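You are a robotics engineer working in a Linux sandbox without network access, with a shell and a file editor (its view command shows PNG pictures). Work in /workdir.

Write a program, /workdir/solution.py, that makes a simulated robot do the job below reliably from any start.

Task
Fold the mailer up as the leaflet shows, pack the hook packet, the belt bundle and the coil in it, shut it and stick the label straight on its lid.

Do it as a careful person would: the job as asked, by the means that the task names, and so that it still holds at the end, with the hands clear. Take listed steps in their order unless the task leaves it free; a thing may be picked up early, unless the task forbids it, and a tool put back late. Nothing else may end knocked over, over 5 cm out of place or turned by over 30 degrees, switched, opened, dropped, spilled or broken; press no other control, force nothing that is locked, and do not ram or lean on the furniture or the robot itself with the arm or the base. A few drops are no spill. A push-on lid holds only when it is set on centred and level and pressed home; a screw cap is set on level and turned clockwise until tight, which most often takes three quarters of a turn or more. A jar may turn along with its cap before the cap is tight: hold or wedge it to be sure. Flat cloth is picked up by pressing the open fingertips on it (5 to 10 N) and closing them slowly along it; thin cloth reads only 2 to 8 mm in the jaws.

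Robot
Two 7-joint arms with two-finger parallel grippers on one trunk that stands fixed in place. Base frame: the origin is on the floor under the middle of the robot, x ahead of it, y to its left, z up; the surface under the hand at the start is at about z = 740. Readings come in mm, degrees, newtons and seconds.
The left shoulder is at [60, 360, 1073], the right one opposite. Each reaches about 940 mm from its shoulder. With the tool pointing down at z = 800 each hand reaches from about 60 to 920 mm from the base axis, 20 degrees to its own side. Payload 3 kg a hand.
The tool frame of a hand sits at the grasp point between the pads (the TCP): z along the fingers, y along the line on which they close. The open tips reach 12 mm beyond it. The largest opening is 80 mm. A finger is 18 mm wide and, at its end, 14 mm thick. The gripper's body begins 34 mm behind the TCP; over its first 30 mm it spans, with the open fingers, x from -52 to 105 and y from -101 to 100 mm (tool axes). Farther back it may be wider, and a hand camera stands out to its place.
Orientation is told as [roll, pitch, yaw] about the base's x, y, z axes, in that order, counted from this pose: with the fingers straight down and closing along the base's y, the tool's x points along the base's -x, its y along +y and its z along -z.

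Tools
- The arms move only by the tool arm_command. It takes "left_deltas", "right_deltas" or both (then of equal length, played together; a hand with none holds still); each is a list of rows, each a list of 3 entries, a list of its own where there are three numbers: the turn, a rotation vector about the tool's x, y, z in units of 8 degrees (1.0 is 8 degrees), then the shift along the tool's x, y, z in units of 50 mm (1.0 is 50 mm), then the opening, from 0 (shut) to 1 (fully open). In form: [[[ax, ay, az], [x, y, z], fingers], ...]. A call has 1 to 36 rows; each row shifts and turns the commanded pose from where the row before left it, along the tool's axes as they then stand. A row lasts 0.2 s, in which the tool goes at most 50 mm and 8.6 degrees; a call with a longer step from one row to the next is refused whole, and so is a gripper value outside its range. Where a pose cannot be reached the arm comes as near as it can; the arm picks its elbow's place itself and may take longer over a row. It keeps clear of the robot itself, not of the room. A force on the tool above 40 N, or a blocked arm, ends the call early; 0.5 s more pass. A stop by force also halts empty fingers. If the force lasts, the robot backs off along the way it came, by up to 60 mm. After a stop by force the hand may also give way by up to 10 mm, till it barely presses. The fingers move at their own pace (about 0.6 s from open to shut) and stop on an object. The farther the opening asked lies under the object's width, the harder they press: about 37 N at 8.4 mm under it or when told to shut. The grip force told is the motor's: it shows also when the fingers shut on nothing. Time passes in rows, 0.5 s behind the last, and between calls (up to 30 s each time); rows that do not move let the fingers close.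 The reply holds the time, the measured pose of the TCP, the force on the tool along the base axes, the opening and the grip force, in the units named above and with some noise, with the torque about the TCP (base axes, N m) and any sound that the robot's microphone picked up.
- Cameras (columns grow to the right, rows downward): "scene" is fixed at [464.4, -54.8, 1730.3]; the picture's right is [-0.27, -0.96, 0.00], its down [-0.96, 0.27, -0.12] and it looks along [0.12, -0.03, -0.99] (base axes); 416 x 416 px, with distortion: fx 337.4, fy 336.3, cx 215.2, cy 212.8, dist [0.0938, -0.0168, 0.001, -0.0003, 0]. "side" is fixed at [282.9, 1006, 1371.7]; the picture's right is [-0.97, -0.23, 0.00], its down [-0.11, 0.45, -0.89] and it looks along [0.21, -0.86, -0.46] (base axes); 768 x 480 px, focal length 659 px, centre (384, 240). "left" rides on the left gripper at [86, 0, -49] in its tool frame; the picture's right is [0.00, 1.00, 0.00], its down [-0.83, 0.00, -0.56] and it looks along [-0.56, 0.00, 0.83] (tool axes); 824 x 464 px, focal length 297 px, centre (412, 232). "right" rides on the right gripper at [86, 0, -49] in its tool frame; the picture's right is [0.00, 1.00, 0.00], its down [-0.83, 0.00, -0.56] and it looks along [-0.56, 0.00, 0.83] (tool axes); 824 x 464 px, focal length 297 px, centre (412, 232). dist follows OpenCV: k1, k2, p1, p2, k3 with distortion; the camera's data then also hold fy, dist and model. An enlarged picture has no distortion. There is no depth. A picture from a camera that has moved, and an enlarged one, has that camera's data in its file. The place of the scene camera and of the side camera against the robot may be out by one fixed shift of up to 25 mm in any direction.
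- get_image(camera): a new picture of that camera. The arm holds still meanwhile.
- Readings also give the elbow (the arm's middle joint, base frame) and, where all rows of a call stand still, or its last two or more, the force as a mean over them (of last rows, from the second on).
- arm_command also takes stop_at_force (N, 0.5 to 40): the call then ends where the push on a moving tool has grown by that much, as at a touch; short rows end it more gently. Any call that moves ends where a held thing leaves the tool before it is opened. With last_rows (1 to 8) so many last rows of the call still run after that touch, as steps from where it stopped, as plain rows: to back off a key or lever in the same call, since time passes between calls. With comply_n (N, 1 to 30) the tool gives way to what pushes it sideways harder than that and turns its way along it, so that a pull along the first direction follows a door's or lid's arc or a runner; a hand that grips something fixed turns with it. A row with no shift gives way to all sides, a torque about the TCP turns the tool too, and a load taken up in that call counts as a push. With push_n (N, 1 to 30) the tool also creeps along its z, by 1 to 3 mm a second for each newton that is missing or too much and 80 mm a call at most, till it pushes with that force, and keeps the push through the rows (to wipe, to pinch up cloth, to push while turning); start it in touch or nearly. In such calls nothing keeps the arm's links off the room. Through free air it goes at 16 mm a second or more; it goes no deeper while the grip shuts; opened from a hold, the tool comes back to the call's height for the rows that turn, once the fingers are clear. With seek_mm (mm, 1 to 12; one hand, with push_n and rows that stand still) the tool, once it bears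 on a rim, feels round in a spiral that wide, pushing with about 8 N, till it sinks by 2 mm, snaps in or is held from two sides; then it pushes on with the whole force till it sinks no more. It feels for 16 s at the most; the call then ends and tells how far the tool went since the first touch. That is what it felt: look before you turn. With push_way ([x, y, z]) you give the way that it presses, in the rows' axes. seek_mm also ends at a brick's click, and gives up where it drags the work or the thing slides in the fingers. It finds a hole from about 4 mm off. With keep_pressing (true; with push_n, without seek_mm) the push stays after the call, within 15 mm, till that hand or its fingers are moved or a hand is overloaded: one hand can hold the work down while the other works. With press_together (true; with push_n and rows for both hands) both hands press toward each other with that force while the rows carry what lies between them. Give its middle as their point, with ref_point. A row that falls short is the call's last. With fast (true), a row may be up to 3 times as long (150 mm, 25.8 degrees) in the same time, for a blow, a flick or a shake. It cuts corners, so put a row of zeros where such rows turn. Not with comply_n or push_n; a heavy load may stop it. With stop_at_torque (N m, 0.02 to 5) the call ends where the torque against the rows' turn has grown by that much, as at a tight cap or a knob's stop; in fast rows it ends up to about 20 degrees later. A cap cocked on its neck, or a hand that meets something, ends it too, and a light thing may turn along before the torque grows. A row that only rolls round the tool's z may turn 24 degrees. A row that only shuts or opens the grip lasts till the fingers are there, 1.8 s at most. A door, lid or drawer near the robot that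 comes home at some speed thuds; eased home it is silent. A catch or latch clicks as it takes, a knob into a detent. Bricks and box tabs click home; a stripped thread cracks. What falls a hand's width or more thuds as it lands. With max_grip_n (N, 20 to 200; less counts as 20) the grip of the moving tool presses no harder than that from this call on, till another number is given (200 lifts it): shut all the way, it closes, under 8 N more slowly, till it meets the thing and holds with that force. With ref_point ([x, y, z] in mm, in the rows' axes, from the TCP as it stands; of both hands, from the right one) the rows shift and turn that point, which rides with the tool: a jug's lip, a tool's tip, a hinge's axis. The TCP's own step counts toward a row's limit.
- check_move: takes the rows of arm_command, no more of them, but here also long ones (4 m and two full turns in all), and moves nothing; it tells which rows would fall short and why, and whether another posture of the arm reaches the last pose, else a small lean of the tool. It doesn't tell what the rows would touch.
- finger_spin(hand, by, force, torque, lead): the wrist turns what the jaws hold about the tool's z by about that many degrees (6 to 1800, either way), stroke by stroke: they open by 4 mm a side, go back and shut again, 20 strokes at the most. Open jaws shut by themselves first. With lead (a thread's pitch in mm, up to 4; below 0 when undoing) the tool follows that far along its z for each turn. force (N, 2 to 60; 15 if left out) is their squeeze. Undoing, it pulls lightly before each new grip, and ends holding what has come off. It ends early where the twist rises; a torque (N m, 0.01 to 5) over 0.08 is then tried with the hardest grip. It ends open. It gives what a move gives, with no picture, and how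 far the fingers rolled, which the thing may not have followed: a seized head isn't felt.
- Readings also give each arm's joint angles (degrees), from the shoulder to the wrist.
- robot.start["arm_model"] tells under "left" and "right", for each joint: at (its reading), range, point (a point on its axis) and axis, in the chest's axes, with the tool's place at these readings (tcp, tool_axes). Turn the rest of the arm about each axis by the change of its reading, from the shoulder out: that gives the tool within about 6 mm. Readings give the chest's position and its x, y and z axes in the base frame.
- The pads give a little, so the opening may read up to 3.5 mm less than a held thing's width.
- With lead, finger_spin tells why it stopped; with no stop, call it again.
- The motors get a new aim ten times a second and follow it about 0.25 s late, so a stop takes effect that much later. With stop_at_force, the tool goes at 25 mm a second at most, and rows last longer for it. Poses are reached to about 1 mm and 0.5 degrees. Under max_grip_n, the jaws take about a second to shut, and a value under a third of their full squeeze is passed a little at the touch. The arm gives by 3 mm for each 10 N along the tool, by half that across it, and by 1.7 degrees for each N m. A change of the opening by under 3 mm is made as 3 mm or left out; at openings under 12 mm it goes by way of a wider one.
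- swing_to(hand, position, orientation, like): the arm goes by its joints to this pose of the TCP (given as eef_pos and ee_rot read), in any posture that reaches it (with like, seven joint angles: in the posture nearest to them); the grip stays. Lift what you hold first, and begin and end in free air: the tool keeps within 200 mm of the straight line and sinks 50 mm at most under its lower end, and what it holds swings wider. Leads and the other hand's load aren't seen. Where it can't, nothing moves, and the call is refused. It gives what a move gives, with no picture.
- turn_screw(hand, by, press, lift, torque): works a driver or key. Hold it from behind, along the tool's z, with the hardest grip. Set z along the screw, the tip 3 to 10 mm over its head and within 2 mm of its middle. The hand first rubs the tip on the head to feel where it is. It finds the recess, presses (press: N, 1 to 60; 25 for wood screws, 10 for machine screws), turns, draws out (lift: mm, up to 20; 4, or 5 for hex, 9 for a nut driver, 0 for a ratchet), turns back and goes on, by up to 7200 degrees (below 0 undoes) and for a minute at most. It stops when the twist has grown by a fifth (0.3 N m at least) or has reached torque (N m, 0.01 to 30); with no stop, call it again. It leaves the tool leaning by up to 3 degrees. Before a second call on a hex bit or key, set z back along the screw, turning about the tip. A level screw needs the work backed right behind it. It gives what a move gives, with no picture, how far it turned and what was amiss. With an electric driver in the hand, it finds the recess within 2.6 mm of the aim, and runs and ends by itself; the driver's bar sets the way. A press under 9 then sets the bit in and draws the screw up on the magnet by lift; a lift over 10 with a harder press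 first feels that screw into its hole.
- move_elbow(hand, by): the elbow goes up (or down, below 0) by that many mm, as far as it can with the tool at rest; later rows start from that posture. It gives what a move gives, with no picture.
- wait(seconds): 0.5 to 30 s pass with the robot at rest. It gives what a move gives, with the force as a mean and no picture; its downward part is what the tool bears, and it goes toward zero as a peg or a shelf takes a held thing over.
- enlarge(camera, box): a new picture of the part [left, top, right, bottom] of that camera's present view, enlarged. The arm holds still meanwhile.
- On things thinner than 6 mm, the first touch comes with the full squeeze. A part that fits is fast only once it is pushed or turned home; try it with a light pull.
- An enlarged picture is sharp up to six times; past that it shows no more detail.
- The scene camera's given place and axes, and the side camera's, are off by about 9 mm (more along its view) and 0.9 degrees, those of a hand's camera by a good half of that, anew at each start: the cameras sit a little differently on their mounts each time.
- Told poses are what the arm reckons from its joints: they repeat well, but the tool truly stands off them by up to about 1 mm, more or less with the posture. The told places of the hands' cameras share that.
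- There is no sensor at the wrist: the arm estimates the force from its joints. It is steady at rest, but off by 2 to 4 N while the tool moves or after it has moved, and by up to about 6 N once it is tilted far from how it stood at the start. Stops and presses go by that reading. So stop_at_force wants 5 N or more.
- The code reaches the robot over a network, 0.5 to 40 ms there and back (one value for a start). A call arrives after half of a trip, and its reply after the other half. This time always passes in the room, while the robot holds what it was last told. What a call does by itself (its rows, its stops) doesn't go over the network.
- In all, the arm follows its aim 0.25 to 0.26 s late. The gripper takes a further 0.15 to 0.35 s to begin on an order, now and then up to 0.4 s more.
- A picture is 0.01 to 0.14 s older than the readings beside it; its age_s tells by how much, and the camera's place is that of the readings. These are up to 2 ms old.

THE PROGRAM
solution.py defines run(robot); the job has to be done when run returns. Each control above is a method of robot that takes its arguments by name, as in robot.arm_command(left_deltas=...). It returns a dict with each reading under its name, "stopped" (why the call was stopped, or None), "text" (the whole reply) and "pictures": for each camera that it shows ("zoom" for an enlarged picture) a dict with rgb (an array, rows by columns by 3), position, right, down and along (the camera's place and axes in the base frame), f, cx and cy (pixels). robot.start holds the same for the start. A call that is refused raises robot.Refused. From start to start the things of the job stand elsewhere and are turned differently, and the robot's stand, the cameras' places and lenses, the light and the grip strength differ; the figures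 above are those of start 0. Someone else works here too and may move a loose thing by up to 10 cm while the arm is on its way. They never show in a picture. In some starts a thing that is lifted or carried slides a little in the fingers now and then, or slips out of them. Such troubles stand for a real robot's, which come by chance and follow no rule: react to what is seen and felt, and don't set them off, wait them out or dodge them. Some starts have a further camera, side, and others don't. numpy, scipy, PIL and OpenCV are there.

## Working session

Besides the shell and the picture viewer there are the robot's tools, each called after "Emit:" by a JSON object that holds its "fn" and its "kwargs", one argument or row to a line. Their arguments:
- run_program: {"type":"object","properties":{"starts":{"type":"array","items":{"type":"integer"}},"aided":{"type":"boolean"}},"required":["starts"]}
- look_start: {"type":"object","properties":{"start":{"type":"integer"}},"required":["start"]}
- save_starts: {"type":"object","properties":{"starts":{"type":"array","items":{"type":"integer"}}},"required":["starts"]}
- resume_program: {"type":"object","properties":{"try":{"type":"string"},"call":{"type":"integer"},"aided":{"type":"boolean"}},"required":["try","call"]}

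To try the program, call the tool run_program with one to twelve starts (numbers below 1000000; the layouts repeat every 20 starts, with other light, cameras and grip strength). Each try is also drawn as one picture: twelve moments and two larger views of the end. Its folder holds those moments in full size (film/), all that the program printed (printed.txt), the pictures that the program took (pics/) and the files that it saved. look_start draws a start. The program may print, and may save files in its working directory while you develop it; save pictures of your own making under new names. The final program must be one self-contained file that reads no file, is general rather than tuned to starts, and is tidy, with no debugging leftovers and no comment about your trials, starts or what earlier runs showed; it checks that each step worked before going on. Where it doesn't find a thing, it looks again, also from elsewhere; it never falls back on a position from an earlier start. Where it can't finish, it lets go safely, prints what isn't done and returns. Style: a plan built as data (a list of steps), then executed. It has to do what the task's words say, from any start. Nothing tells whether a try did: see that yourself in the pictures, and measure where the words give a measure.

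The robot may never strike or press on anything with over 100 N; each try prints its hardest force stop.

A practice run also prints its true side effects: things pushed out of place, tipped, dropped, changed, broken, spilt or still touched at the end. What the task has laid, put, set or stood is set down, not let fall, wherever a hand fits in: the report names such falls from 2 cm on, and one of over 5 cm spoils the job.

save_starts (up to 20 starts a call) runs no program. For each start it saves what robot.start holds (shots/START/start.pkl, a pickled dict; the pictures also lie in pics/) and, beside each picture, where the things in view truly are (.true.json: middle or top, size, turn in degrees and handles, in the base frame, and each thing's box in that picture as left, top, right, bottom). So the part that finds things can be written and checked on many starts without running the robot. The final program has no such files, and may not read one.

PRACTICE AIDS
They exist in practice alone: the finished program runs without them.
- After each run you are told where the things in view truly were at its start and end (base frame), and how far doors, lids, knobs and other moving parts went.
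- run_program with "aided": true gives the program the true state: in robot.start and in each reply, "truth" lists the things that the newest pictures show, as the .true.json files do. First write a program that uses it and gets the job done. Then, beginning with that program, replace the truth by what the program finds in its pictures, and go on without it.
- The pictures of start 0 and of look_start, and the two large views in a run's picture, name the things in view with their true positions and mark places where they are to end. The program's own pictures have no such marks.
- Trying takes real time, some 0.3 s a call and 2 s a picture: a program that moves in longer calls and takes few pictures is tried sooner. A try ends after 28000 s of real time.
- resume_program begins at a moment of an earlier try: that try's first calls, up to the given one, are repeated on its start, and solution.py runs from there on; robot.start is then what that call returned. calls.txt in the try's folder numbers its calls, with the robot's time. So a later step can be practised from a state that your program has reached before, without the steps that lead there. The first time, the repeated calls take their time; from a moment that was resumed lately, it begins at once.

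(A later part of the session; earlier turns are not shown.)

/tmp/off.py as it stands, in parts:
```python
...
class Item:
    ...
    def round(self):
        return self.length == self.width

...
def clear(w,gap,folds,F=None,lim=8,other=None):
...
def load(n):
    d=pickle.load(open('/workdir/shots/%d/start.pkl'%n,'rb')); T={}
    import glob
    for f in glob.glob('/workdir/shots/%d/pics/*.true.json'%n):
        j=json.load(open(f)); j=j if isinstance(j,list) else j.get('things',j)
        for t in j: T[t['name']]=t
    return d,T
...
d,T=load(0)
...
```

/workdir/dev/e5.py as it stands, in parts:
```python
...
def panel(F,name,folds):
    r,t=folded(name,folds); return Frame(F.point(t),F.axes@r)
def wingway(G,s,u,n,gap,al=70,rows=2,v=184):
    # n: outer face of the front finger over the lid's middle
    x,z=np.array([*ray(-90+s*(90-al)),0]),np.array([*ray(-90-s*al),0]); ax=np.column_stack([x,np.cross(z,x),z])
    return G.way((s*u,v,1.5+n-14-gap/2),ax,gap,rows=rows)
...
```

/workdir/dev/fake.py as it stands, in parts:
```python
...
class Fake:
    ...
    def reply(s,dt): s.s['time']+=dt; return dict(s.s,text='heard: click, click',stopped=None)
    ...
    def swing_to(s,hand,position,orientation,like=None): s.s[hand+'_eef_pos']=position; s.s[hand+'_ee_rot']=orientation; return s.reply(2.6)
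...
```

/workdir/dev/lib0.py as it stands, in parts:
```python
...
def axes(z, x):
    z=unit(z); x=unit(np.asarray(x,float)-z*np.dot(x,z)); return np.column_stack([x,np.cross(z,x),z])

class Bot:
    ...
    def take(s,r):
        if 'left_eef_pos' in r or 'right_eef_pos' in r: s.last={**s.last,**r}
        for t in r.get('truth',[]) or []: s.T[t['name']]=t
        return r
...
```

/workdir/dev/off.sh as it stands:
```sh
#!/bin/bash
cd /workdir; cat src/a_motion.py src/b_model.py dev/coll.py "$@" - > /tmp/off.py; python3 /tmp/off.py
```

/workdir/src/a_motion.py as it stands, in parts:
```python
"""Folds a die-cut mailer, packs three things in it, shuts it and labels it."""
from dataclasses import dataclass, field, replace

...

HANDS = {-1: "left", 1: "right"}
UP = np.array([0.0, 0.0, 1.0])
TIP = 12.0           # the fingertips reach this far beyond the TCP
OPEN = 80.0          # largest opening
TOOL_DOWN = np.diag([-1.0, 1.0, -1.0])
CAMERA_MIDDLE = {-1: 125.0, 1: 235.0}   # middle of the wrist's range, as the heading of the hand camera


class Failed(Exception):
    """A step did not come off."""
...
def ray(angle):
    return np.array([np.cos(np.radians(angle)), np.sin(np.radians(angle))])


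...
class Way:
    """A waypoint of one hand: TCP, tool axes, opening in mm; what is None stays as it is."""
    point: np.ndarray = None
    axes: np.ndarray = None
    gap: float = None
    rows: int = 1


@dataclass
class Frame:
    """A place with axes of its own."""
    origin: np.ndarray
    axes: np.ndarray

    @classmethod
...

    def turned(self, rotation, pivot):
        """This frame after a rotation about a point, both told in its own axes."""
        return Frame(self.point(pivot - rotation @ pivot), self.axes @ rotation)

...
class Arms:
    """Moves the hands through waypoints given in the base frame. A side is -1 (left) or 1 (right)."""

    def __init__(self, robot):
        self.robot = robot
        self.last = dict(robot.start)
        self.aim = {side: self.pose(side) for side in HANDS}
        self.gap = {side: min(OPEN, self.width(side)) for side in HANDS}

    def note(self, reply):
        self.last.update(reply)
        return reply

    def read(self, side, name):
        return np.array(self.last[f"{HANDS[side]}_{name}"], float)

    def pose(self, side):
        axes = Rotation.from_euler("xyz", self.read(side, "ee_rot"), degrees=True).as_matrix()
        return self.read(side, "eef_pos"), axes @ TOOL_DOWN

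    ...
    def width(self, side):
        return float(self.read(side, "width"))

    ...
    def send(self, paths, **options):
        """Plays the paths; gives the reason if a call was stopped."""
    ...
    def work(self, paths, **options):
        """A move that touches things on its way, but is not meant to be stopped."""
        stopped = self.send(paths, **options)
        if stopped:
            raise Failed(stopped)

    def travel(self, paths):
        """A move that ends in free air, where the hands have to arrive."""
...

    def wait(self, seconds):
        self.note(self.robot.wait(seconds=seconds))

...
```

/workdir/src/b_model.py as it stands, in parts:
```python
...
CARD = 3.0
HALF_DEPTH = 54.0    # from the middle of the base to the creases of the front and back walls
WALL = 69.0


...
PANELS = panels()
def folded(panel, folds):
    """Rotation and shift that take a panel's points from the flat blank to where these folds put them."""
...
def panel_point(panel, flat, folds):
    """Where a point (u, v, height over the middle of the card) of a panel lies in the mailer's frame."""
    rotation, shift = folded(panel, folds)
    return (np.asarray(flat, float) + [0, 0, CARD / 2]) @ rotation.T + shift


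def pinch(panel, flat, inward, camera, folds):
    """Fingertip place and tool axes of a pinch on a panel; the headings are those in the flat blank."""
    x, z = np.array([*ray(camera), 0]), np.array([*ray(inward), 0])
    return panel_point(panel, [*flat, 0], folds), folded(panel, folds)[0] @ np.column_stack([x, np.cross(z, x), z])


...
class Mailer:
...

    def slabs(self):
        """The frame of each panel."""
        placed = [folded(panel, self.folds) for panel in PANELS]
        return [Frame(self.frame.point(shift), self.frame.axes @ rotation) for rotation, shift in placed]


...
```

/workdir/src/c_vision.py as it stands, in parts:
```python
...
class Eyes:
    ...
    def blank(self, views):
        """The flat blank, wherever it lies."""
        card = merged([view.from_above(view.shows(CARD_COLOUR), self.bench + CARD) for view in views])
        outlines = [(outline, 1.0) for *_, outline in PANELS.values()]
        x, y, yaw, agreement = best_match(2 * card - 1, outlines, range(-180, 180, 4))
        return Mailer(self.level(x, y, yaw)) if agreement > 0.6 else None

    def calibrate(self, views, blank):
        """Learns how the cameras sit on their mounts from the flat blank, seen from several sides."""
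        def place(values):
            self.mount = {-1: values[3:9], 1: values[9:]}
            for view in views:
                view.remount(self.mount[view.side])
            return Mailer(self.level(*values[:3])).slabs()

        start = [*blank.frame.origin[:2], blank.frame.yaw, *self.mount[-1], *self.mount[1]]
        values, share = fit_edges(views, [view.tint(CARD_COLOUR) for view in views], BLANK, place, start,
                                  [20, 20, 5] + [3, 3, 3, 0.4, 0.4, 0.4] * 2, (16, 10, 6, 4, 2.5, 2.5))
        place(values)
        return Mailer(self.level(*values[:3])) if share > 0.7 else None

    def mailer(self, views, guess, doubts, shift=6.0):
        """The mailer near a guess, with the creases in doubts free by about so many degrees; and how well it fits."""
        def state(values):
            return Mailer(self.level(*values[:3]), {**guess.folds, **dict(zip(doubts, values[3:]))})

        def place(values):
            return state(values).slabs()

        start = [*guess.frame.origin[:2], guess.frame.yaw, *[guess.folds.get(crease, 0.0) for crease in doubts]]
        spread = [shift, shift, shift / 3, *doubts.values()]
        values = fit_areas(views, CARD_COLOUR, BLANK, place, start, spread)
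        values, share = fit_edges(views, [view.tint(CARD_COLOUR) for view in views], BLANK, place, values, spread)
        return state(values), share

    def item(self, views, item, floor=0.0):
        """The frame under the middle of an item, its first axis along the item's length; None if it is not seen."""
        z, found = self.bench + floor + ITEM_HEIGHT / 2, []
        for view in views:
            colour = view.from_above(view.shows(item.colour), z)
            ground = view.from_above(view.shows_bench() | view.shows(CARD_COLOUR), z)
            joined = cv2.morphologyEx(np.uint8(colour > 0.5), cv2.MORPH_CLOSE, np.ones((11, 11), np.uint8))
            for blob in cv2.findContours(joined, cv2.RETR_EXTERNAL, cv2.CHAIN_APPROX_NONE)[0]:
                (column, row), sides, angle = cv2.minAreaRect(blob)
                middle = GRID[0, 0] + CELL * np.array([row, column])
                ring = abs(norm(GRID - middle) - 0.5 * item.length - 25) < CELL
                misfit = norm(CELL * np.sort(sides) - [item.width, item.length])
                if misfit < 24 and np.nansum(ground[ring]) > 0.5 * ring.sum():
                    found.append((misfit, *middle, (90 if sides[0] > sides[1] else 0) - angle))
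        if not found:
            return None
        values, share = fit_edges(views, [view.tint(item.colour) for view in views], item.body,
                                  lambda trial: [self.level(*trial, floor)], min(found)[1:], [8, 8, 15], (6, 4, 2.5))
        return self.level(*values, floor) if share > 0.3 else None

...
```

View /workdir/dev/t.png

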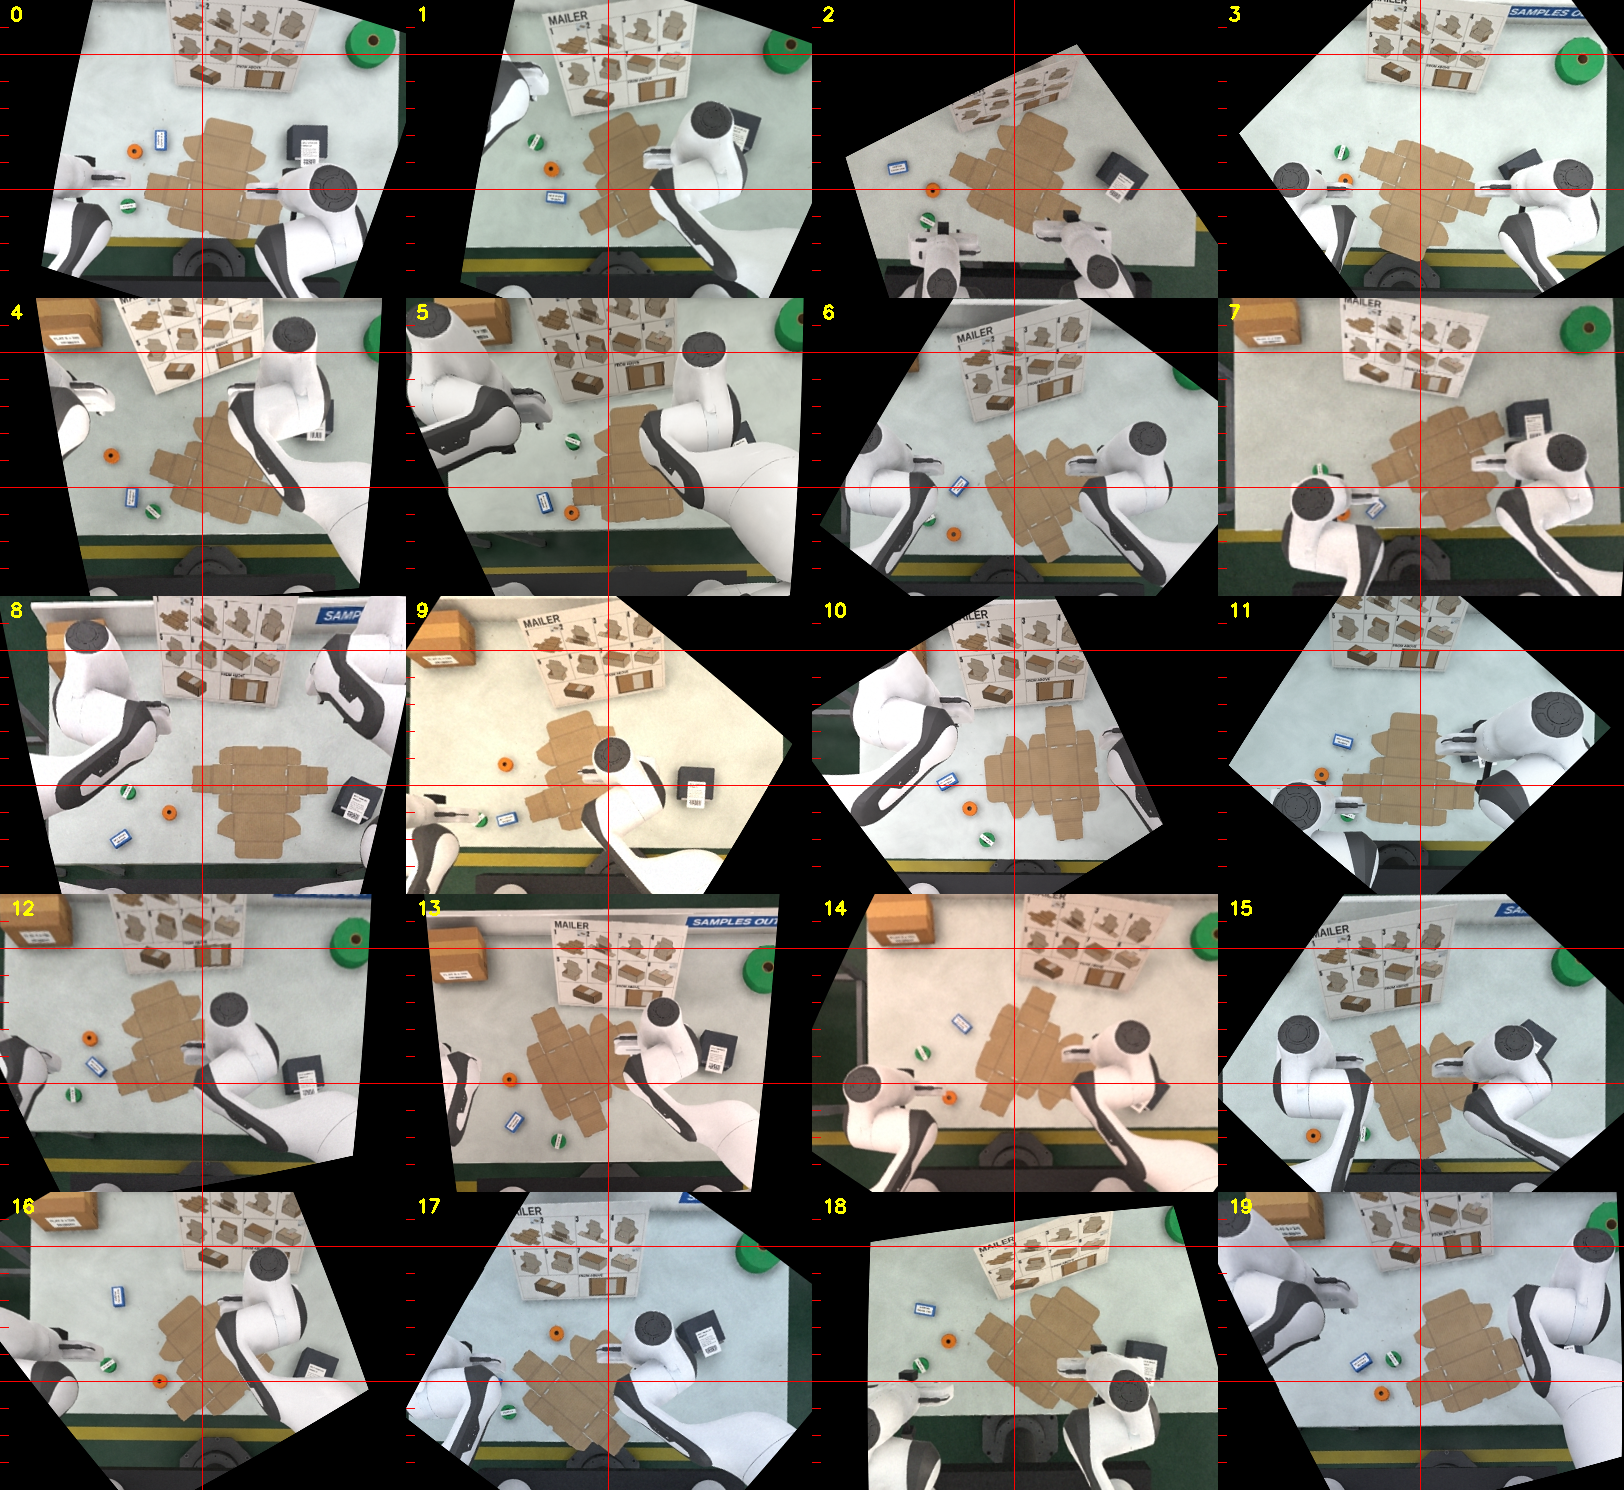

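```bash
cd /workdir; cat runs/046_start0/printed.txt | cut -c1-170; cat runs/066_start0/printed.txt | cut -c1-200; cat runs/067_start0/printed.txt | cut -c1-170 | head -12; cat runs/070_start0/printed.txt | cut -c1-170 | tail -8; dev/off.sh dev/e5.py <<'E'
box={'front':90,'back':90,'lid':-32}
for s in (L,R): box.update({('outer',s):90,('top',s):90,('inner',s):90,('front ear',s):90,('back ear',s):90})
G=panel(O,'lid',box)
for q in [(150,-22,0,30,2,250),(130,-22,0,35),(130,20,0,35),(141,-22,0,35),(141,20,0,35),(124,48,0,40)]:
    w=wingway(G,L,*q); print(q,clear(w,0,box), (w.point+12*w.axes[:,2]).round())
E
```

```text
 70.8 rolled F[0, 2, -1] w2.5 tip[53.6, -63.7, 79.1] err[-0.3, -0.7, -0.5] > [476, 0, 776] -92.0 12 fw=78 riw=4 row=2 rwt=5
 75.5 pinch F[0, -2, 2] w2.5 tip[-118.0, 184.6, 67.8] err[-0.7, -0.4, -0.8] F[1, 3, -2] w2.5 tip[52.9, -63.2, 79.5] err[-1.1, -0.2, -0.1] > [477, 1, 777] -92.0 12 fw=77 l
 77.6 pitched F[0, -2, 1] w2.5 tip[-125.4, 168.0, 89.5] err[0.1, -0.0, -0.7] F[1, 3, 0] w2.5 tip[39.0, -79.1, 47.3] err[-0.9, -0.3, -0.0] > [474, 5, 759] -92.0 18 fw=79 l
 85.0 down F[-1, -3, 1] w2.5 tip[-125.1, 163.1, 79.9] err[0.4, -0.4, -0.7] F[1, 1, 4] w66.7 tip[214.1, -0.0, 7.6] err[-1.0, -0.1, 1.6] > [474, 5, 752] -91.0 4 bw=13 llw=2
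 88.1 held F[-1, -3, 0] w2.5 tip[-125.0, 162.9, 79.8] err[0.5, -0.6, -0.7] F[-2, -1, 27] w66.5 tip[213.6, -0.0, 2.4] err[0.0, 0.0, 0.0] > [474, 5, 755] -91.0 3 bw=15 llw=
 92.0 (90, -0.6, 476) F[4, 0, 3] w2.5 > [470, 6, 742] -90.0  low=2
 93.2 (110, 2.2, 470) F[6, 1, 15] w2.8 > [470, 6, 741] -90.0  low=2 lwt=4 lid=-14
 94.3 (122, 1.2, 467) F[2, 0, 14] w2.5 > [470, 6, 742] -90.0  lbe=-2 llw=-2 low=2 lwt=5 lid=-36
 95.4 (131, 0.8, 466) F[1, -1, 11] w2.5 > [470, 6, 742] -90.0  lbe=-3 llw=-2 low=2 lwt=5
 96.7 (137, 0.2, 466) F[0, -2, 10] w2.5 > [470, 6, 742] -90.0  lbe=-3 llw=-2 low=2 lwt=5
 97.8 (139, -0.0, 466) F[1, -2, 10] w2.5 > [470, 6, 742] -90.0  lbe=-3 llw=-2 low=2 lwt=4
122.5 free > [470, 6, 745] -90.0 4 liw=2 llw=5 lwt=2
130.3 holds F[-1, 0, 1] w2.8 tip[-78.8, -52.9, 43.0] err[-0.7, 1.1, -0.5] > [471, 6, 743] -90.0 1 bw=70 fw=89 llw=5 lid=-29
752
422.4 behind F[0, -1, 1] w0.0 > [473, 5, 741] -89.0  llw=3 lid=-32
   J [[13, 35, -3, 104, 44, 72, -95], [26, 19, 15, 145, 45, 9, -94]]
423.8 ((130, 20, 0, 35), '') F[2, 0, 0] w0.0 > [473, 5, 742] -89.0  llw=10
425.1 ((124, 48, 0, 40), '') F[1, 1, 0] w0.0 > [473, 5, 743] -89.0 1 llw=20
426.4 ((110, 60, 0, 50), '') F[2, 4, 0] w0.0 > [475, 4, 744] -90.0 2 llw=35
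427.8 ((100, 58, 50, 60), '') F[0, 4, 5] w49.9 > [477, 3, 742] -91.0  llw=59
429.1 ((80, 54, 46), '') F[2, 10, 4] w46.0 > [482, 0, 742] -94.0 1 llw=96
430.4 ((66, 50, 40), '') F[-1, 3, 3] w40.2 > [482, -1, 741] -94.0  llw=130 lid=-15
432.4 ((62, 34, 17), '') F[0, 2, 0] w16.6 > [478, 1, 742] -91.0  llw=162 lid=-19
444.6 off F[0, 0, -1] w70.4 > [476, 4, 742] -90.0  llw=93 lid=-16
   J [[21, -6, -1, 135, 0, 51, -69], [26, 19, 16, 145, 45, 9, -94]]
447.2 []
   J [[2, -19, 16, 153, 7, 46, 12], [26, 19, 16, 145, 45, 9, -94]]
453.1 free > [476, 4, 741] -90.0  llw=93
460.4 holding F[-2, 3, 25] w9.2 > [476, 5, 741] -90.0  llw=93 lid=-16
464.2 behind F[-2, 2, 0] w0.0 > [476, 5, 741] -90.0  llw=93
   J [[-82, -40, 121, 154, -23, -21, 77], [6, 30, 8, 112, 42, 59, -99]]
465.5 ((130, 20, 0, 35), '') F[1, 1, 0] w0.0 > [476, 4, 741] -90.0  llw=93 rlw=5
466.9 ((124, 48, 0, 40), '') F[1, 1, -2] w0.0 > [474, 4, 743] -90.0 1 llw=93 rlw=18
468.2 ((110, 60, 0, 50), '') F[1, -1, -4] w0.0 > [474, 4, 745] -90.0 2 llw=94 rlw=41
469.5 ((100, 58, 50, 60), '') F[-4, 0, 1] w49.9 > [475, 3, 741] -90.0  llw=93 lid=-3 rlw=84
470.8 ((80, 54, 46), '') F[-4, 0, -2] w45.8 > [476, 3, 742] -89.0 1 llw=93 lid=-16 rlw=113
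472.2 ((66, 50, 40), '') F[-4, 0, 0] w39.8 > [476, 3, 742] -89.0  llw=93 lid=-18 rlw=132
473.5 ((62, 34, 17), '') F[-3, 1, -2] w17.0 > [476, 3, 742] -89.0  llw=93 lid=-16 rlw=158
485.5 off F[2, 0, 0] w70.2 > [476, 3, 741] -89.0  llw=93 lid=-14 rlw=94
493.2 flap F[0, 2, 0] w2.5 > [476, 3, 742] -89.0  llw=93 lid=-18 rlw=94
494.6 (-42, 35) F[0, 3, 6] w2.8 tip[51.5, 129.3, 193.2] err[-0.5, 0.0, 3.0] > [476, 3, 741] -89.0  llw=93 lid=-37 rlw=94 tf=30
496.5 (-45, 70) F[1, 3, 5] w2.5 tip[51.1, 110.2, 185.2] err[-0.9, -0.3, 2.4] > [476, 3, 741] -89.0  llw=93 lid=-41 rlw=93 tf=68
498.2 (-45, 100) F[-2, 4, 4] w2.5 tip[51.3, 93.3, 169.7] err[-0.6, -0.5, 0.9] > [476, 3, 741] -89.0  llw=93 lid=-40 rlw=93 tf=98
   J [[-82, -41, 122, 154, -23, -21, 77], [53, 16, -19, 129, -116, 26, 54]]
505.8 off F[0, 3, -1] w29.7 > [476, 3, 742] -89.0  llw=93 lid=-15 rlw=93 tf=43
508.9 behind F[1, 0, 0] w54.5 > [476, 3, 742] -89.0  llw=93 lid=-15 rlw=93 tf=44
510.2 (-33, 57) F[0, 0, 0] w54.5 > [476, 3, 741] -89.0  llw=93 lid=-15 rlw=93 tf=44
511.4 (-22, 70) F[2, 0, -2] w54.5 > [476, 3, 741] -89.0  llw=93 lid=-10 rlw=93 tf=46
512.5 (-12, 88) F[1, 0, 1] w54.7 > [476, 3, 741] -89.0  llw=93 lid=-2 rlw=93 tf=64
513.6 (-5, 105) F[0, -1, 5] w55.2 > [476, 3, 741] -89.0  llw=93 lid=4 rlw=93 tf=90
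514.8 (-2, 120) F[0, -1, 9] w55.4 > [476, 3, 741] -89.0  llw=93 lid=6 rlw=93 tf=116
516.1 caught F[-1, -2, 3] w38.9 > [476, 3, 741] -89.0  llw=93 lid=4 rlw=93 tf=119
520.8 free F[-2, 3, 4] w38.9 > [476, 4, 742] -89.0  llw=93 lid=4 rlw=93 tf=117
522.7 15 F[-1, 0, 2] w38.6 tip[51.3, 19.1, 144.2] err[-0.7, -0.2, 0.9] > [476, 4, 741] -89.0  llw=93 lid=19 rlw=93 tf=117
524.7 30 F[-1, 2, 3] w38.2 tip[51.3, 0.8, 132.6] err[-0.6, -0.8, 0.7] > [476, 4, 741] -89.0  llw=93 lid=28 rlw=93 tf=118
526.1 42 F[1, 1, 2] w38.9 tip[51.5, -10.3, 120.3] err[-0.5, -0.3, 0.6] > [476, 4, 741] -89.0  llw=93 lid=39 rlw=93 tf=118
527.2 49 F[-2, 0, 4] w38.6 tip[51.3, -16.1, 112.9] err[-0.7, -0.6, 1.5] > [476, 4, 741] -89.0  llw=93 lid=45 rlw=93 tf=118
528.3 54 F[-3, 2, 6] w38.9 tip[51.7, -19.7, 106.3] err[-0.2, -0.9, 1.0] > [477, 4, 741] -89.0  llw=93 lid=51 rlw=93 tf=117
530.3 opened F[4, 3, 11] w80.0 > [468, 6, 741] -89.0  llw=93 lid=45 rlw=93 tf=78
531.5 70 F[7, -1, 32] w80.3 tip[47.8, -43.1, 109.5] err[-4.0, 5.8, 18.2] > [463, 7, 741] -90.0  llw=93 lid=41 rlw=93 tf=77
FAILED stopped in row 3 (right hand): the force on the tool passed its limit at 52 N (the readings are from after the stop); the commanded pose is now the measured one
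529.5 60 F[0, 2, 3] w38.9 tip[51.3, -22.2, 96.9] err[-0.8, -0.3, -0.6] > [479, 4, 741] -89.0  llw=93 lid=58 rlw=93 tf=117
530.7 66 F[0, 2, 4] w38.4 tip[51.6, -23.6, 89.1] err[-0.4, 0.8, -0.3] > [480, 4, 741] -89.0  llw=93 lid=64 rlw=93 tf=116
532.0 opened F[-1, 3, 2] w47.6 > [480, 3, 741] -89.0  llw=93 lid=65 rlw=93 tf=106
533.3 opened F[1, 2, 3] w77.7 > [472, 2, 741] -92.0  llw=93 lid=65 rlw=93 tf=106
534.5 78 F[0, 0, 6] w77.5 tip[51.6, -52.4, 85.3] err[-0.4, 0.7, -1.2] > [472, 2, 741] -92.0  llw=93 lid=76 rlw=93 tf=101
535.6 86 F[-1, 2, 2] w77.5 tip[51.7, -54.0, 76.7] err[-0.4, 0.7, -0.2] > [472, 2, 741] -92.0  llw=93 lid=84 rlw=93 tf=95
536.7 92 F[-1, 1, 2] w77.5 tip[51.6, -54.4, 69.4] err[-0.5, 0.6, -0.2] > [472, 2, 741] -92.0  llw=93 lid=91 rlw=93 tf=89
537.9 95 F[-2, 3, 9] w77.5 tip[51.5, -54.3, 68.0] err[-0.6, 0.4, 2.1] > [472, 2, 741] -92.0  llw=93 lid=92 rlw=93 tf=88
551.8 shut F[0, 2, 0] w77.5 > [472, 2, 741] -92.0  lid=92 rlw=93 tf=88
562.3 later > [472, 2, 741] -92.0  lid=92 rlw=93 tf=88
{'name': 'label', 'centre': [618.0, -351.0, 815.0], 'size': [60.0, 90.0, 0.0], 'yaw': -90.0, 'tilt': 0, 'foot_top_z': [814.0, 816.0]} {'name': 'label feeder', 'centre': [
607.8 60 [3.6, 0.8, 4.4] 59.8 [[463.0, -18.0, 811.0], -91.0, 1, [810.0, 813.0]] None 
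609.3 up [-0.1, 0.6, 0.1] 59.8 [[463.0, -18.0, 810.0], -91.0, 3, [808.0, 812.0]] None 
617.1 -32 [-0.5, 0.9, 1.6] 19.6 [[463.0, -18.0, 810.0], -91.0, 3, [808.0, 812.0]] None 
620.7 -11 [-0.6, 1.5, 3.4] 19.6 [[463.0, -18.0, 810.0], -91.0, 3, [808.0, 812.0]] None 
624.2 13 [-3.3, -0.3, 4.5] 19.6 [[463.0, -18.0, 810.0], -91.0, 3, [808.0, 812.0]] None 
627.8 35 [-1.7, -0.8, 4.2] 19.6 [[463.0, -18.0, 810.0], -91.0, 3, [808.0, 812.0]] None 
635.4 done [0.6, 1.0, -0.9] 80.0 [[463.0, -18.0, 810.0], -91.0, 3, [808.0, 812.0]] None 
635.4  > [] None  llw=92 lid=92 rlw=93 tf=88
(150, -22, 0, 30, 2, 250)  [-150.  152.  159.]
(130, -22, 0, 35)  [-130.  117.  103.]
(130, 20, 0, 35) f+/wingL -23, f-/wingL 4 [-130.   81.  125.]
(141, -22, 0, 35)  [-141.  117.  103.]
(141, 20, 0, 35) f+/wingL -18, f-/wingL 4 [-141.   81.  125.]
(124, 48, 0, 40) f+/wingL 8 [-124.   57.  140.]
```

```bash
cd /workdir; rm src/b_tmp.py; python3 - <<'E'
import re
p='src/a_motion.py'; s=open(p).read()
s=s.replace('''HANDS = {-1: "left", 1: "right"}
''','''LEFT, RIGHT = -1, 1
HANDS = {LEFT: "left", RIGHT: "right"}
''')
s=s.replace('''CAMERA_MIDDLE = {-1: 125.0, 1: 235.0}   # middle of the wrist's range, as the heading of the hand camera
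''','''CAMERA_MIDDLE = {LEFT: 125.0, RIGHT: 235.0}   # middle of the wrist's range, as the heading of the hand's camera
UPRIGHT = [0, -10, 0, 135, 0, 55, -45]        # joint angles of an arm with its elbow up
''')
s=s.replace('''    rows: int = 1


@dataclass
class Frame:''','''    rows: int = 1

    def back(self, distance):
        """This waypoint drawn back along the fingers."""
        return replace(self, point=self.point - distance * self.axes[:, 2])


@dataclass
class Frame:''')
s=s.replace('''    def turned(self, rotation, pivot):''','''    def moved(self, *shift):
        return Frame(self.point(shift), self.axes)

    def turned(self, rotation, pivot):''')
s=s.replace('''    """Moves the hands through waypoints given in the base frame. A side is -1 (left) or 1 (right)."""''','''    """Moves the hands through waypoints given in the base frame."""''')
s=s.replace('''        self.gap = {side: min(OPEN, self.width(side)) for side in HANDS}

    def note(self, reply):
        self.last.update(reply)
''','''        self.gap = {side: min(OPEN, self.width(side)) for side in HANDS}
        self.clicks = 0

    def note(self, reply):
        self.last.update(reply)
        self.clicks += sum(line.count("click") for line in reply["text"].splitlines() if line.startswith("heard"))
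''')
s=s.replace('''    def wait(self, seconds):''','''    def take(self, side, way):
        """Comes in along the fingers and shuts them on card."""
        self.travel({side: [way.back(80), way]})
        self.work({side: [Way(gap=20, rows=3), Way(gap=0, rows=5)]})
        self.check_grip(side)

    def check_grip(self, side):
        if self.width(side) < 1.2:
            raise Failed("there is no card in the fingers")

    def leave(self, side, gap=30, distance=70):
        """Opens the fingers and draws them back."""
        self.send({side: [Way(gap=gap, rows=4)]})
        self.travel({side: [Way(*self.aim[side]).back(distance)]})

    def straighten(self, side):
        """Brings an arm that has wound itself up back to its upright posture, the hand staying where it is."""
        joints = self.read(side, "joint angles")
        if abs(joints[2]) > 35 or abs(joints[4]) > 60 or joints[5] < 0:
            point, axes = self.aim[side]
            angles = Rotation.from_matrix(axes @ TOOL_DOWN).as_euler("xyz", degrees=True)
            with suppress(self.robot.Refused):
                self.note(self.robot.swing_to(hand=HANDS[side], position=point.tolist(),
                                              orientation=angles.tolist(), like=UPRIGHT))
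                self.aim[side] = self.pose(side)

    def wait(self, seconds):''')
s=s.replace('from dataclasses import','from contextlib import suppress\nfrom dataclasses import')
open(p,'w').write(s.rstrip()+'\n')
p='src/b_model.py'; s=open(p).read()
s=s.replace('''def pinch(panel, flat, inward, camera, folds):
    """Fingertip place and tool axes of a pinch on a panel; the headings are those in the flat blank."""
    x, z = np.array([*ray(camera), 0]), np.array([*ray(inward), 0])
    return panel_point(panel, [*flat, 0], folds), folded(panel, folds)[0] @ np.column_stack([x, np.cross(z, x), z])
''','''def edgewise(inward, camera):
    """Tool axes that lie in a panel's plane, with the fingers and the camera at these headings."""
    x, z = np.array([*ray(camera), 0]), np.array([*ray(inward), 0])
    return np.column_stack([x, np.cross(z, x), z])


@dataclass(frozen=True)
class Pinch:
    """A hold on a panel: the fingertips' place and the headings of fingers and camera, all as in the flat blank."""
    panel: object
    spot: tuple
    inward: float
    camera: float

    def way(self, frame, folds, gap=0, rows=1):
        axes = folded(self.panel, folds)[0] @ edgewise(self.inward, self.camera)
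        return frame.way(panel_point(self.panel, [*self.spot, 0], folds), axes, gap, rows=rows)
''')
s=s.replace('''    def slabs(self):
        """The frame of each panel."""
        placed = [folded(panel, self.folds) for panel in PANELS]
        return [Frame(self.frame.point(shift), self.frame.axes @ rotation) for rotation, shift in placed]
''','''    def angle(self, crease):
        return self.folds.get(crease, 0.0)

    def slab(self, panel):
        """The frame in which a panel has the coordinates that it had in the flat blank."""
        rotation, shift = folded(panel, self.folds)
        return Frame(self.frame.point(shift), self.frame.axes @ rotation)

    def slabs(self):
        return [self.slab(panel) for panel in PANELS]
''')
s=s.replace('''HALF_DEPTH = 54.0    # from the middle of the base to the creases of the front and back walls
WALL = 69.0
''','''BOX_HEIGHT = 72.0
''')
open(p,'w').write(s.rstrip()+'\n')
p='src/c_vision.py'; s=open(p).read()
s=s.replace("{-1: values[3:9], 1: values[9:]}","{LEFT: values[3:9], RIGHT: values[9:]}").replace("*self.mount[-1], *self.mount[1]","*self.mount[LEFT], *self.mount[RIGHT]")
s=s.replace("np.nansum(ground[ring]) > 0.5 * ring.sum()","np.nansum(ground[ring]) > 0.5 * max(np.isfinite(ground[ring]).sum(), 0.3 * ring.sum())")
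s=s.replace("guess.folds.get(crease, 0.0) for crease in doubts","guess.angle(crease) for crease in doubts")
open(p,'w').write(s.rstrip()+'\n')
E
grep -n "heard" -r runs/060_start0/printed.txt | head -2; head -5 runs/060_start0/calls.txt; python3 -c "
import pickle; d=pickle.load(open('/workdir/shots/0/start.pkl','rb')); print(list(d.keys())); print(d['text'][-300:])"; python3 -c "
import pickle,glob; d=pickle.load(open(sorted(glob.glob('/workdir/runs/072_start2/v/*'))[-1],'rb')); print(list(d['last'].keys())); print(d['last']['text']); 
for k,t in d['truth'].items(): print(t)"
```

```text
27:20  [-2, 0, 15] 9.4 10.4 [90.0, 82.7, 97.7] [96.6  1.4] 5.0 ['heard: click, click']
1 2.3 s arm_command
2 3.8 s arm_command
3 4.7 s arm_command
4 6.5 s arm_command
5 8.2 s arm_command
['stopped', 'text', 'time', 'left_eef_pos', 'left_ee_rot', 'left_contact_force', 'left_wrist_torque', 'left_width', 'left_gripper_force', 'left_joint angles', 'left_elbow', 'right_eef_pos', 'right_ee_rot', 'right_contact_force', 'right_wrist_torque', 'right_width', 'right_gripper_force', 'right_joint angles', 'right_elbow', 'chest position', 'chest axes', 'pictures', 'arm_model']
_force: [0.0, 0.0, 0.0]
right_wrist_torque: [0.0, 0.0, 0.0]
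right_width: 80.0
right_gripper_force: 0.0
right_joint angles: [10.2, -14.9, 9.3, 139.6, 2.8, 55.1, 18.0]
right_elbow: [55.0, -347.0, 1399.1]
chest position: [0.1, 0.1, 1073.0]
chest axes: [[1.0, 0.0, 0.0], [0.0, 1.0, 0.0], [0.0, 0.0, 1.0]]
['stopped', 'text', 'time', 'left_eef_pos', 'left_ee_rot', 'left_contact_force', 'left_wrist_torque', 'left_width', 'left_gripper_force', 'left_joint angles', 'left_elbow', 'right_eef_pos', 'right_ee_rot', 'right_contact_force', 'right_wrist_torque', 'right_width', 'right_gripper_force', 'right_joint angles', 'right_elbow', 'chest position', 'chest axes', "left joints allow a turn about the tool's z of", "right joints allow a turn about the tool's z of", 'taken']
taken
{'name': 'mailer', 'centre': [483.0, 18.0, 741.0], 'size': [206.0, 108.0, 3.0], 'yaw': -113.0, 'tilt': 0, 'foot_top_z': [740.0, 743.0], 'at': 13.7}
{'name': 'hook packet', 'centre': [561.0, 451.0, 748.0], 'size': [70.0, 40.0, 16.0], 'yaw': 102.0, 'tilt': 0, 'foot_top_z': [740.0, 756.0], 'at': 13.7}
{'name': 'mailer inside', 'top': [487.0, 16.0, 743.0], 'size': [162.0, 81.0], 'yaw': -113.0, 'at': 13.7}
{'name': 'belt bundle', 'centre': [370.0, 338.0, 748.0], 'size': [54.0, 54.0, 17.0], 'yaw': -117.0, 'tilt': 0, 'foot_top_z': [740.0, 757.0], 'at': 13.7}
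{'name': 'coil', 'centre': [482.0, 321.0, 748.0], 'size': [52.0, 52.0, 16.0], 'yaw': 93.0, 'tilt': 0, 'foot_top_z': [740.0, 756.0], 'at': 13.7}
{'name': 'label', 'centre': [527.0, -330.0, 815.0], 'size': [60.0, 90.0, 0.0], 'yaw': -123.0, 'tilt': 0, 'foot_top_z': [814.0, 816.0], 'at': 13.7}
{'name': 'mailer right outer wall', 'centre': [429.0, -109.0, 741.0], 'moves': 'turns', 'axis': [-0.92, 0.39, 0.0], 'pivot': [442.0, -77.0, 741.0], 'now': -0.0, 'shut_open': [90.0, 0.0], 'at': 13.7}
{'name': 'mailer right back ear', 'centre': [514.0, -130.0, 741.0], 'handles': [[504.0, -145.0, 741.0]], 'moves': 'turns', 'axis': [-0.92, 0.39, 0.0], 'pivot': [526.0, -109.0, 741.0], 'now': 0.0, 'shut_open': [90.0, 0.0], 'at': 13.7}
{'name': 'mailer left front ear', 'centre': [452.0, 166.0, 741.0], 'handles': [[462.0, 181.0, 741.0]], 'moves': 'turns', 'axis': [0.92, -0.39, 0.0], 'pivot': [440.0, 145.0, 741.0], 'now': -0.0, 'shut_open': [90.0, 0.0], 'at': 13.7}
{'name': 'mailer right wall top', 'centre': [414.0, -144.0, 741.0], 'moves': 'turns', 'axis': [-0.92, 0.39, 0.0], 'pivot': [415.0, -140.0, 741.0], 'now': 0.0, 'shut_open': [90.0, 0.0], 'at': 13.7}
{'name': 'mailer back wall', 'centre': [565.0, -17.0, 741.0], 'moves': 'turns', 'axis': [-0.39, -0.92, 0.0], 'pivot': [533.0, -3.0, 741.0], 'now': -0.0, 'shut_open': [90.0, 0.0], 'at': 0.0}
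{'name': 'mailer right front ear', 'centre': [354.0, -62.0, 741.0], 'handles': [[351.0, -80.0, 741.0]], 'moves': 'turns', 'axis': [-0.92, 0.39, 0.0], 'pivot': [362.0, -39.0, 741.0], 'now': -0.0, 'shut_open': [90.0, 0.0], 'at': 0.0}
{'name': 'mailer left inner wall', 'centre': [567.0, 214.0, 741.0], 'handles': [[577.0, 238.0, 741.0]], 'moves': 'turns', 'axis': [0.92, -0.39, 0.0], 'pivot': [554.0, 183.0, 741.0], 'now': 0.0, 'shut_open': [90.0, 0.0], 'at': 13.7}
{'name': 'mailer right inner wall', 'centre': [399.0, -178.0, 741.0], 'handles': [[389.0, -202.0, 741.0]], 'moves': 'turns', 'axis': [-0.92, 0.39, 0.0], 'pivot': [413.0, -147.0, 741.0], 'now': 0.0, 'shut_open': [90.0, 0.0], 'at': 13.7}
{'name': 'mailer left wall top', 'centre': [552.0, 180.0, 741.0], 'moves': 'turns', 'axis': [0.92, -0.39, 0.0], 'pivot': [551.0, 176.0, 741.0], 'now': 0.0, 'shut_open': [90.0, 0.0], 'at': 13.7}
{'name': 'mailer right lid wing', 'centre': [598.0, -159.0, 741.0], 'handles': [[597.0, -187.0, 741.0]], 'moves': 'turns', 'axis': [-0.92, 0.39, 0.0], 'pivot': [607.0, -135.0, 741.0], 'now': 0.0, 'shut_open': [90.0, 0.0], 'at': 13.7}
{'name': 'label feeder', 'centre': [559.0, -351.0, 777.0], 'size': [120.0, 118.0, 75.0], 'yaw': -123.0, 'tilt': 0, 'foot_top_z': [740.0, 815.0], 'at': 13.7}
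{'name': 'mailer left outer wall', 'centre': [537.0, 145.0, 741.0], 'moves': 'turns', 'axis': [0.92, -0.39, 0.0], 'pivot': [524.0, 113.0, 741.0], 'now': -0.0, 'shut_open': [90.0, 0.0], 'at': 13.7}
```

```bash
cd /workdir; awk '/^def (run|exp)/{f=1} f' runs/071_start13/solution.py | tail -22; cat runs/071_start*/printed.txt | cut -c1-200; cat runs/036_start0/printed.txt | head -5
```

```text
def run(robot):
    t0=time.time(); robot=Rec(robot); a=Arms(robot); O=Frame.level(0,0,740.4,0)
    for f in [lambda s: lookout(O,(520,-s*130,0),-s*90,22,420), lambda s: lookout(O,(420,-s*190,0),0,25,400), lambda s: lookout(O,(620,-s*190,0),180,25,420)]:
        try: a.travel({s:[f(s)] for s in HANDS})
        except Failed as e: print(e)
        print([a.read(s,'joint angles').round().astype(int).tolist() for s in HANDS])
        for s in HANDS: a.picture(HANDS[s])
    a.travel({-1:[O.way((400,420,200),tool(90))],1:[O.way((250,-60,150),tool(-90),0)]})
    for x in (200,180,150):
        d=a.aim[1][1].T@(O.point((x,-60,TIP+40))-a.aim[1][0])/50; e=a.aim[1][1].T@np.array([0,0,-10])/50
        print(x,robot.check_move(right_deltas=[[[0,0,0],d.tolist(),0]]+[[[0,0,0],e.tolist(),0]]*7)['text'][:300])
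    print('real',t0%1000,time.time()-t0,a.last['time'],os.cpu_count())
[[9, -8, 12, 128, -10, 65, -64], [20, -8, 1, 128, -12, 65, -63]]
Traceback (most recent call last):
  File "solution.py", line 330, in run
    for s in HANDS: a.picture(HANDS[s])
                    ~~~~~~~~~^^^^^^^^^^
  File "solution.py", line 234, in picture
    return self.note(self.robot.get_image(camera=camera))["pictures"][camera]
                     ~~~~~~~~~~~~~~~~~~~~^^^^^^^^^^^^^^^
  File "solution.py", line 314, in call
    self.n+=1; reply=f(**k); self.keep(reply)
                             ~~~~~~~~~^^^^^^^
  File "solution.py", line 310, in keep
    for t in reply.get('truth') or []: self.truth[t['name']]=dict(t,at=reply['time'])
                                                                       ~~~~~^^^^^^^^
KeyError: 'time'
[[17, -8, 4, 128, -12, 65, -63], [26, -8, -4, 128, -13, 65, -63]]
Traceback (most recent call last):
  File "solution.py", line 330, in run
    for s in HANDS: a.picture(HANDS[s])
                    ~~~~~~~~~^^^^^^^^^^
  File "solution.py", line 234, in picture
    return self.note(self.robot.get_image(camera=camera))["pictures"][camera]
                     ~~~~~~~~~~~~~~~~~~~~^^^^^^^^^^^^^^^
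  File "solution.py", line 314, in call
    self.n+=1; reply=f(**k); self.keep(reply)
                             ~~~~~~~~~^^^^^^^
  File "solution.py", line 310, in keep
    for t in reply.get('truth') or []: self.truth[t['name']]=dict(t,at=reply['time'])
                                                                       ~~~~~^^^^^^^^
KeyError: 'time'
[[12, -8, 10, 128, -11, 64, -64], [26, -8, -4, 128, -13, 65, -62]]
Traceback (most recent call last):
  File "solution.py", line 330, in run
    for s in HANDS: a.picture(HANDS[s])
                    ~~~~~~~~~^^^^^^^^^^
  File "solution.py", line 234, in picture
    return self.note(self.robot.get_image(camera=camera))["pictures"][camera]
                     ~~~~~~~~~~~~~~~~~~~~^^^^^^^^^^^^^^^
  File "solution.py", line 314, in call
    self.n+=1; reply=f(**k); self.keep(reply)
                             ~~~~~~~~~^^^^^^^
  File "solution.py", line 310, in keep
    for t in reply.get('truth') or []: self.truth[t['name']]=dict(t,at=reply['time'])
                                                                       ~~~~~^^^^^^^^
KeyError: 'time'
  4.7 cage F[-2, 0, 1] w0.0 tip[-163.7, -65.2, 0.4] err[0.3, -0.6, -0.2] F[1, -1, -1] w0.0 tip[164.4, 64.7, 0.4] err[0.4, 0.2, -0.2] > [458, -29, 741] -102.0  
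  6.5 moved F[-1, 0, -2] w0.0 tip[-164.5, -64.4, 0.7] err[-0.5, 0.1, 0.1] F[0, 1, -1] w0.0 tip[163.9, 64.3, 0.1] err[-0.1, -0.2, -0.5] > [475, 0, 742] -91.0  
  8.2 up > [475, 0, 742] -91.0  
FAILED stopped in row 1 (left hand): the force on the tool passed its limit at 40 N (the readings are from after the stop); the commanded pose is now the measured one
```

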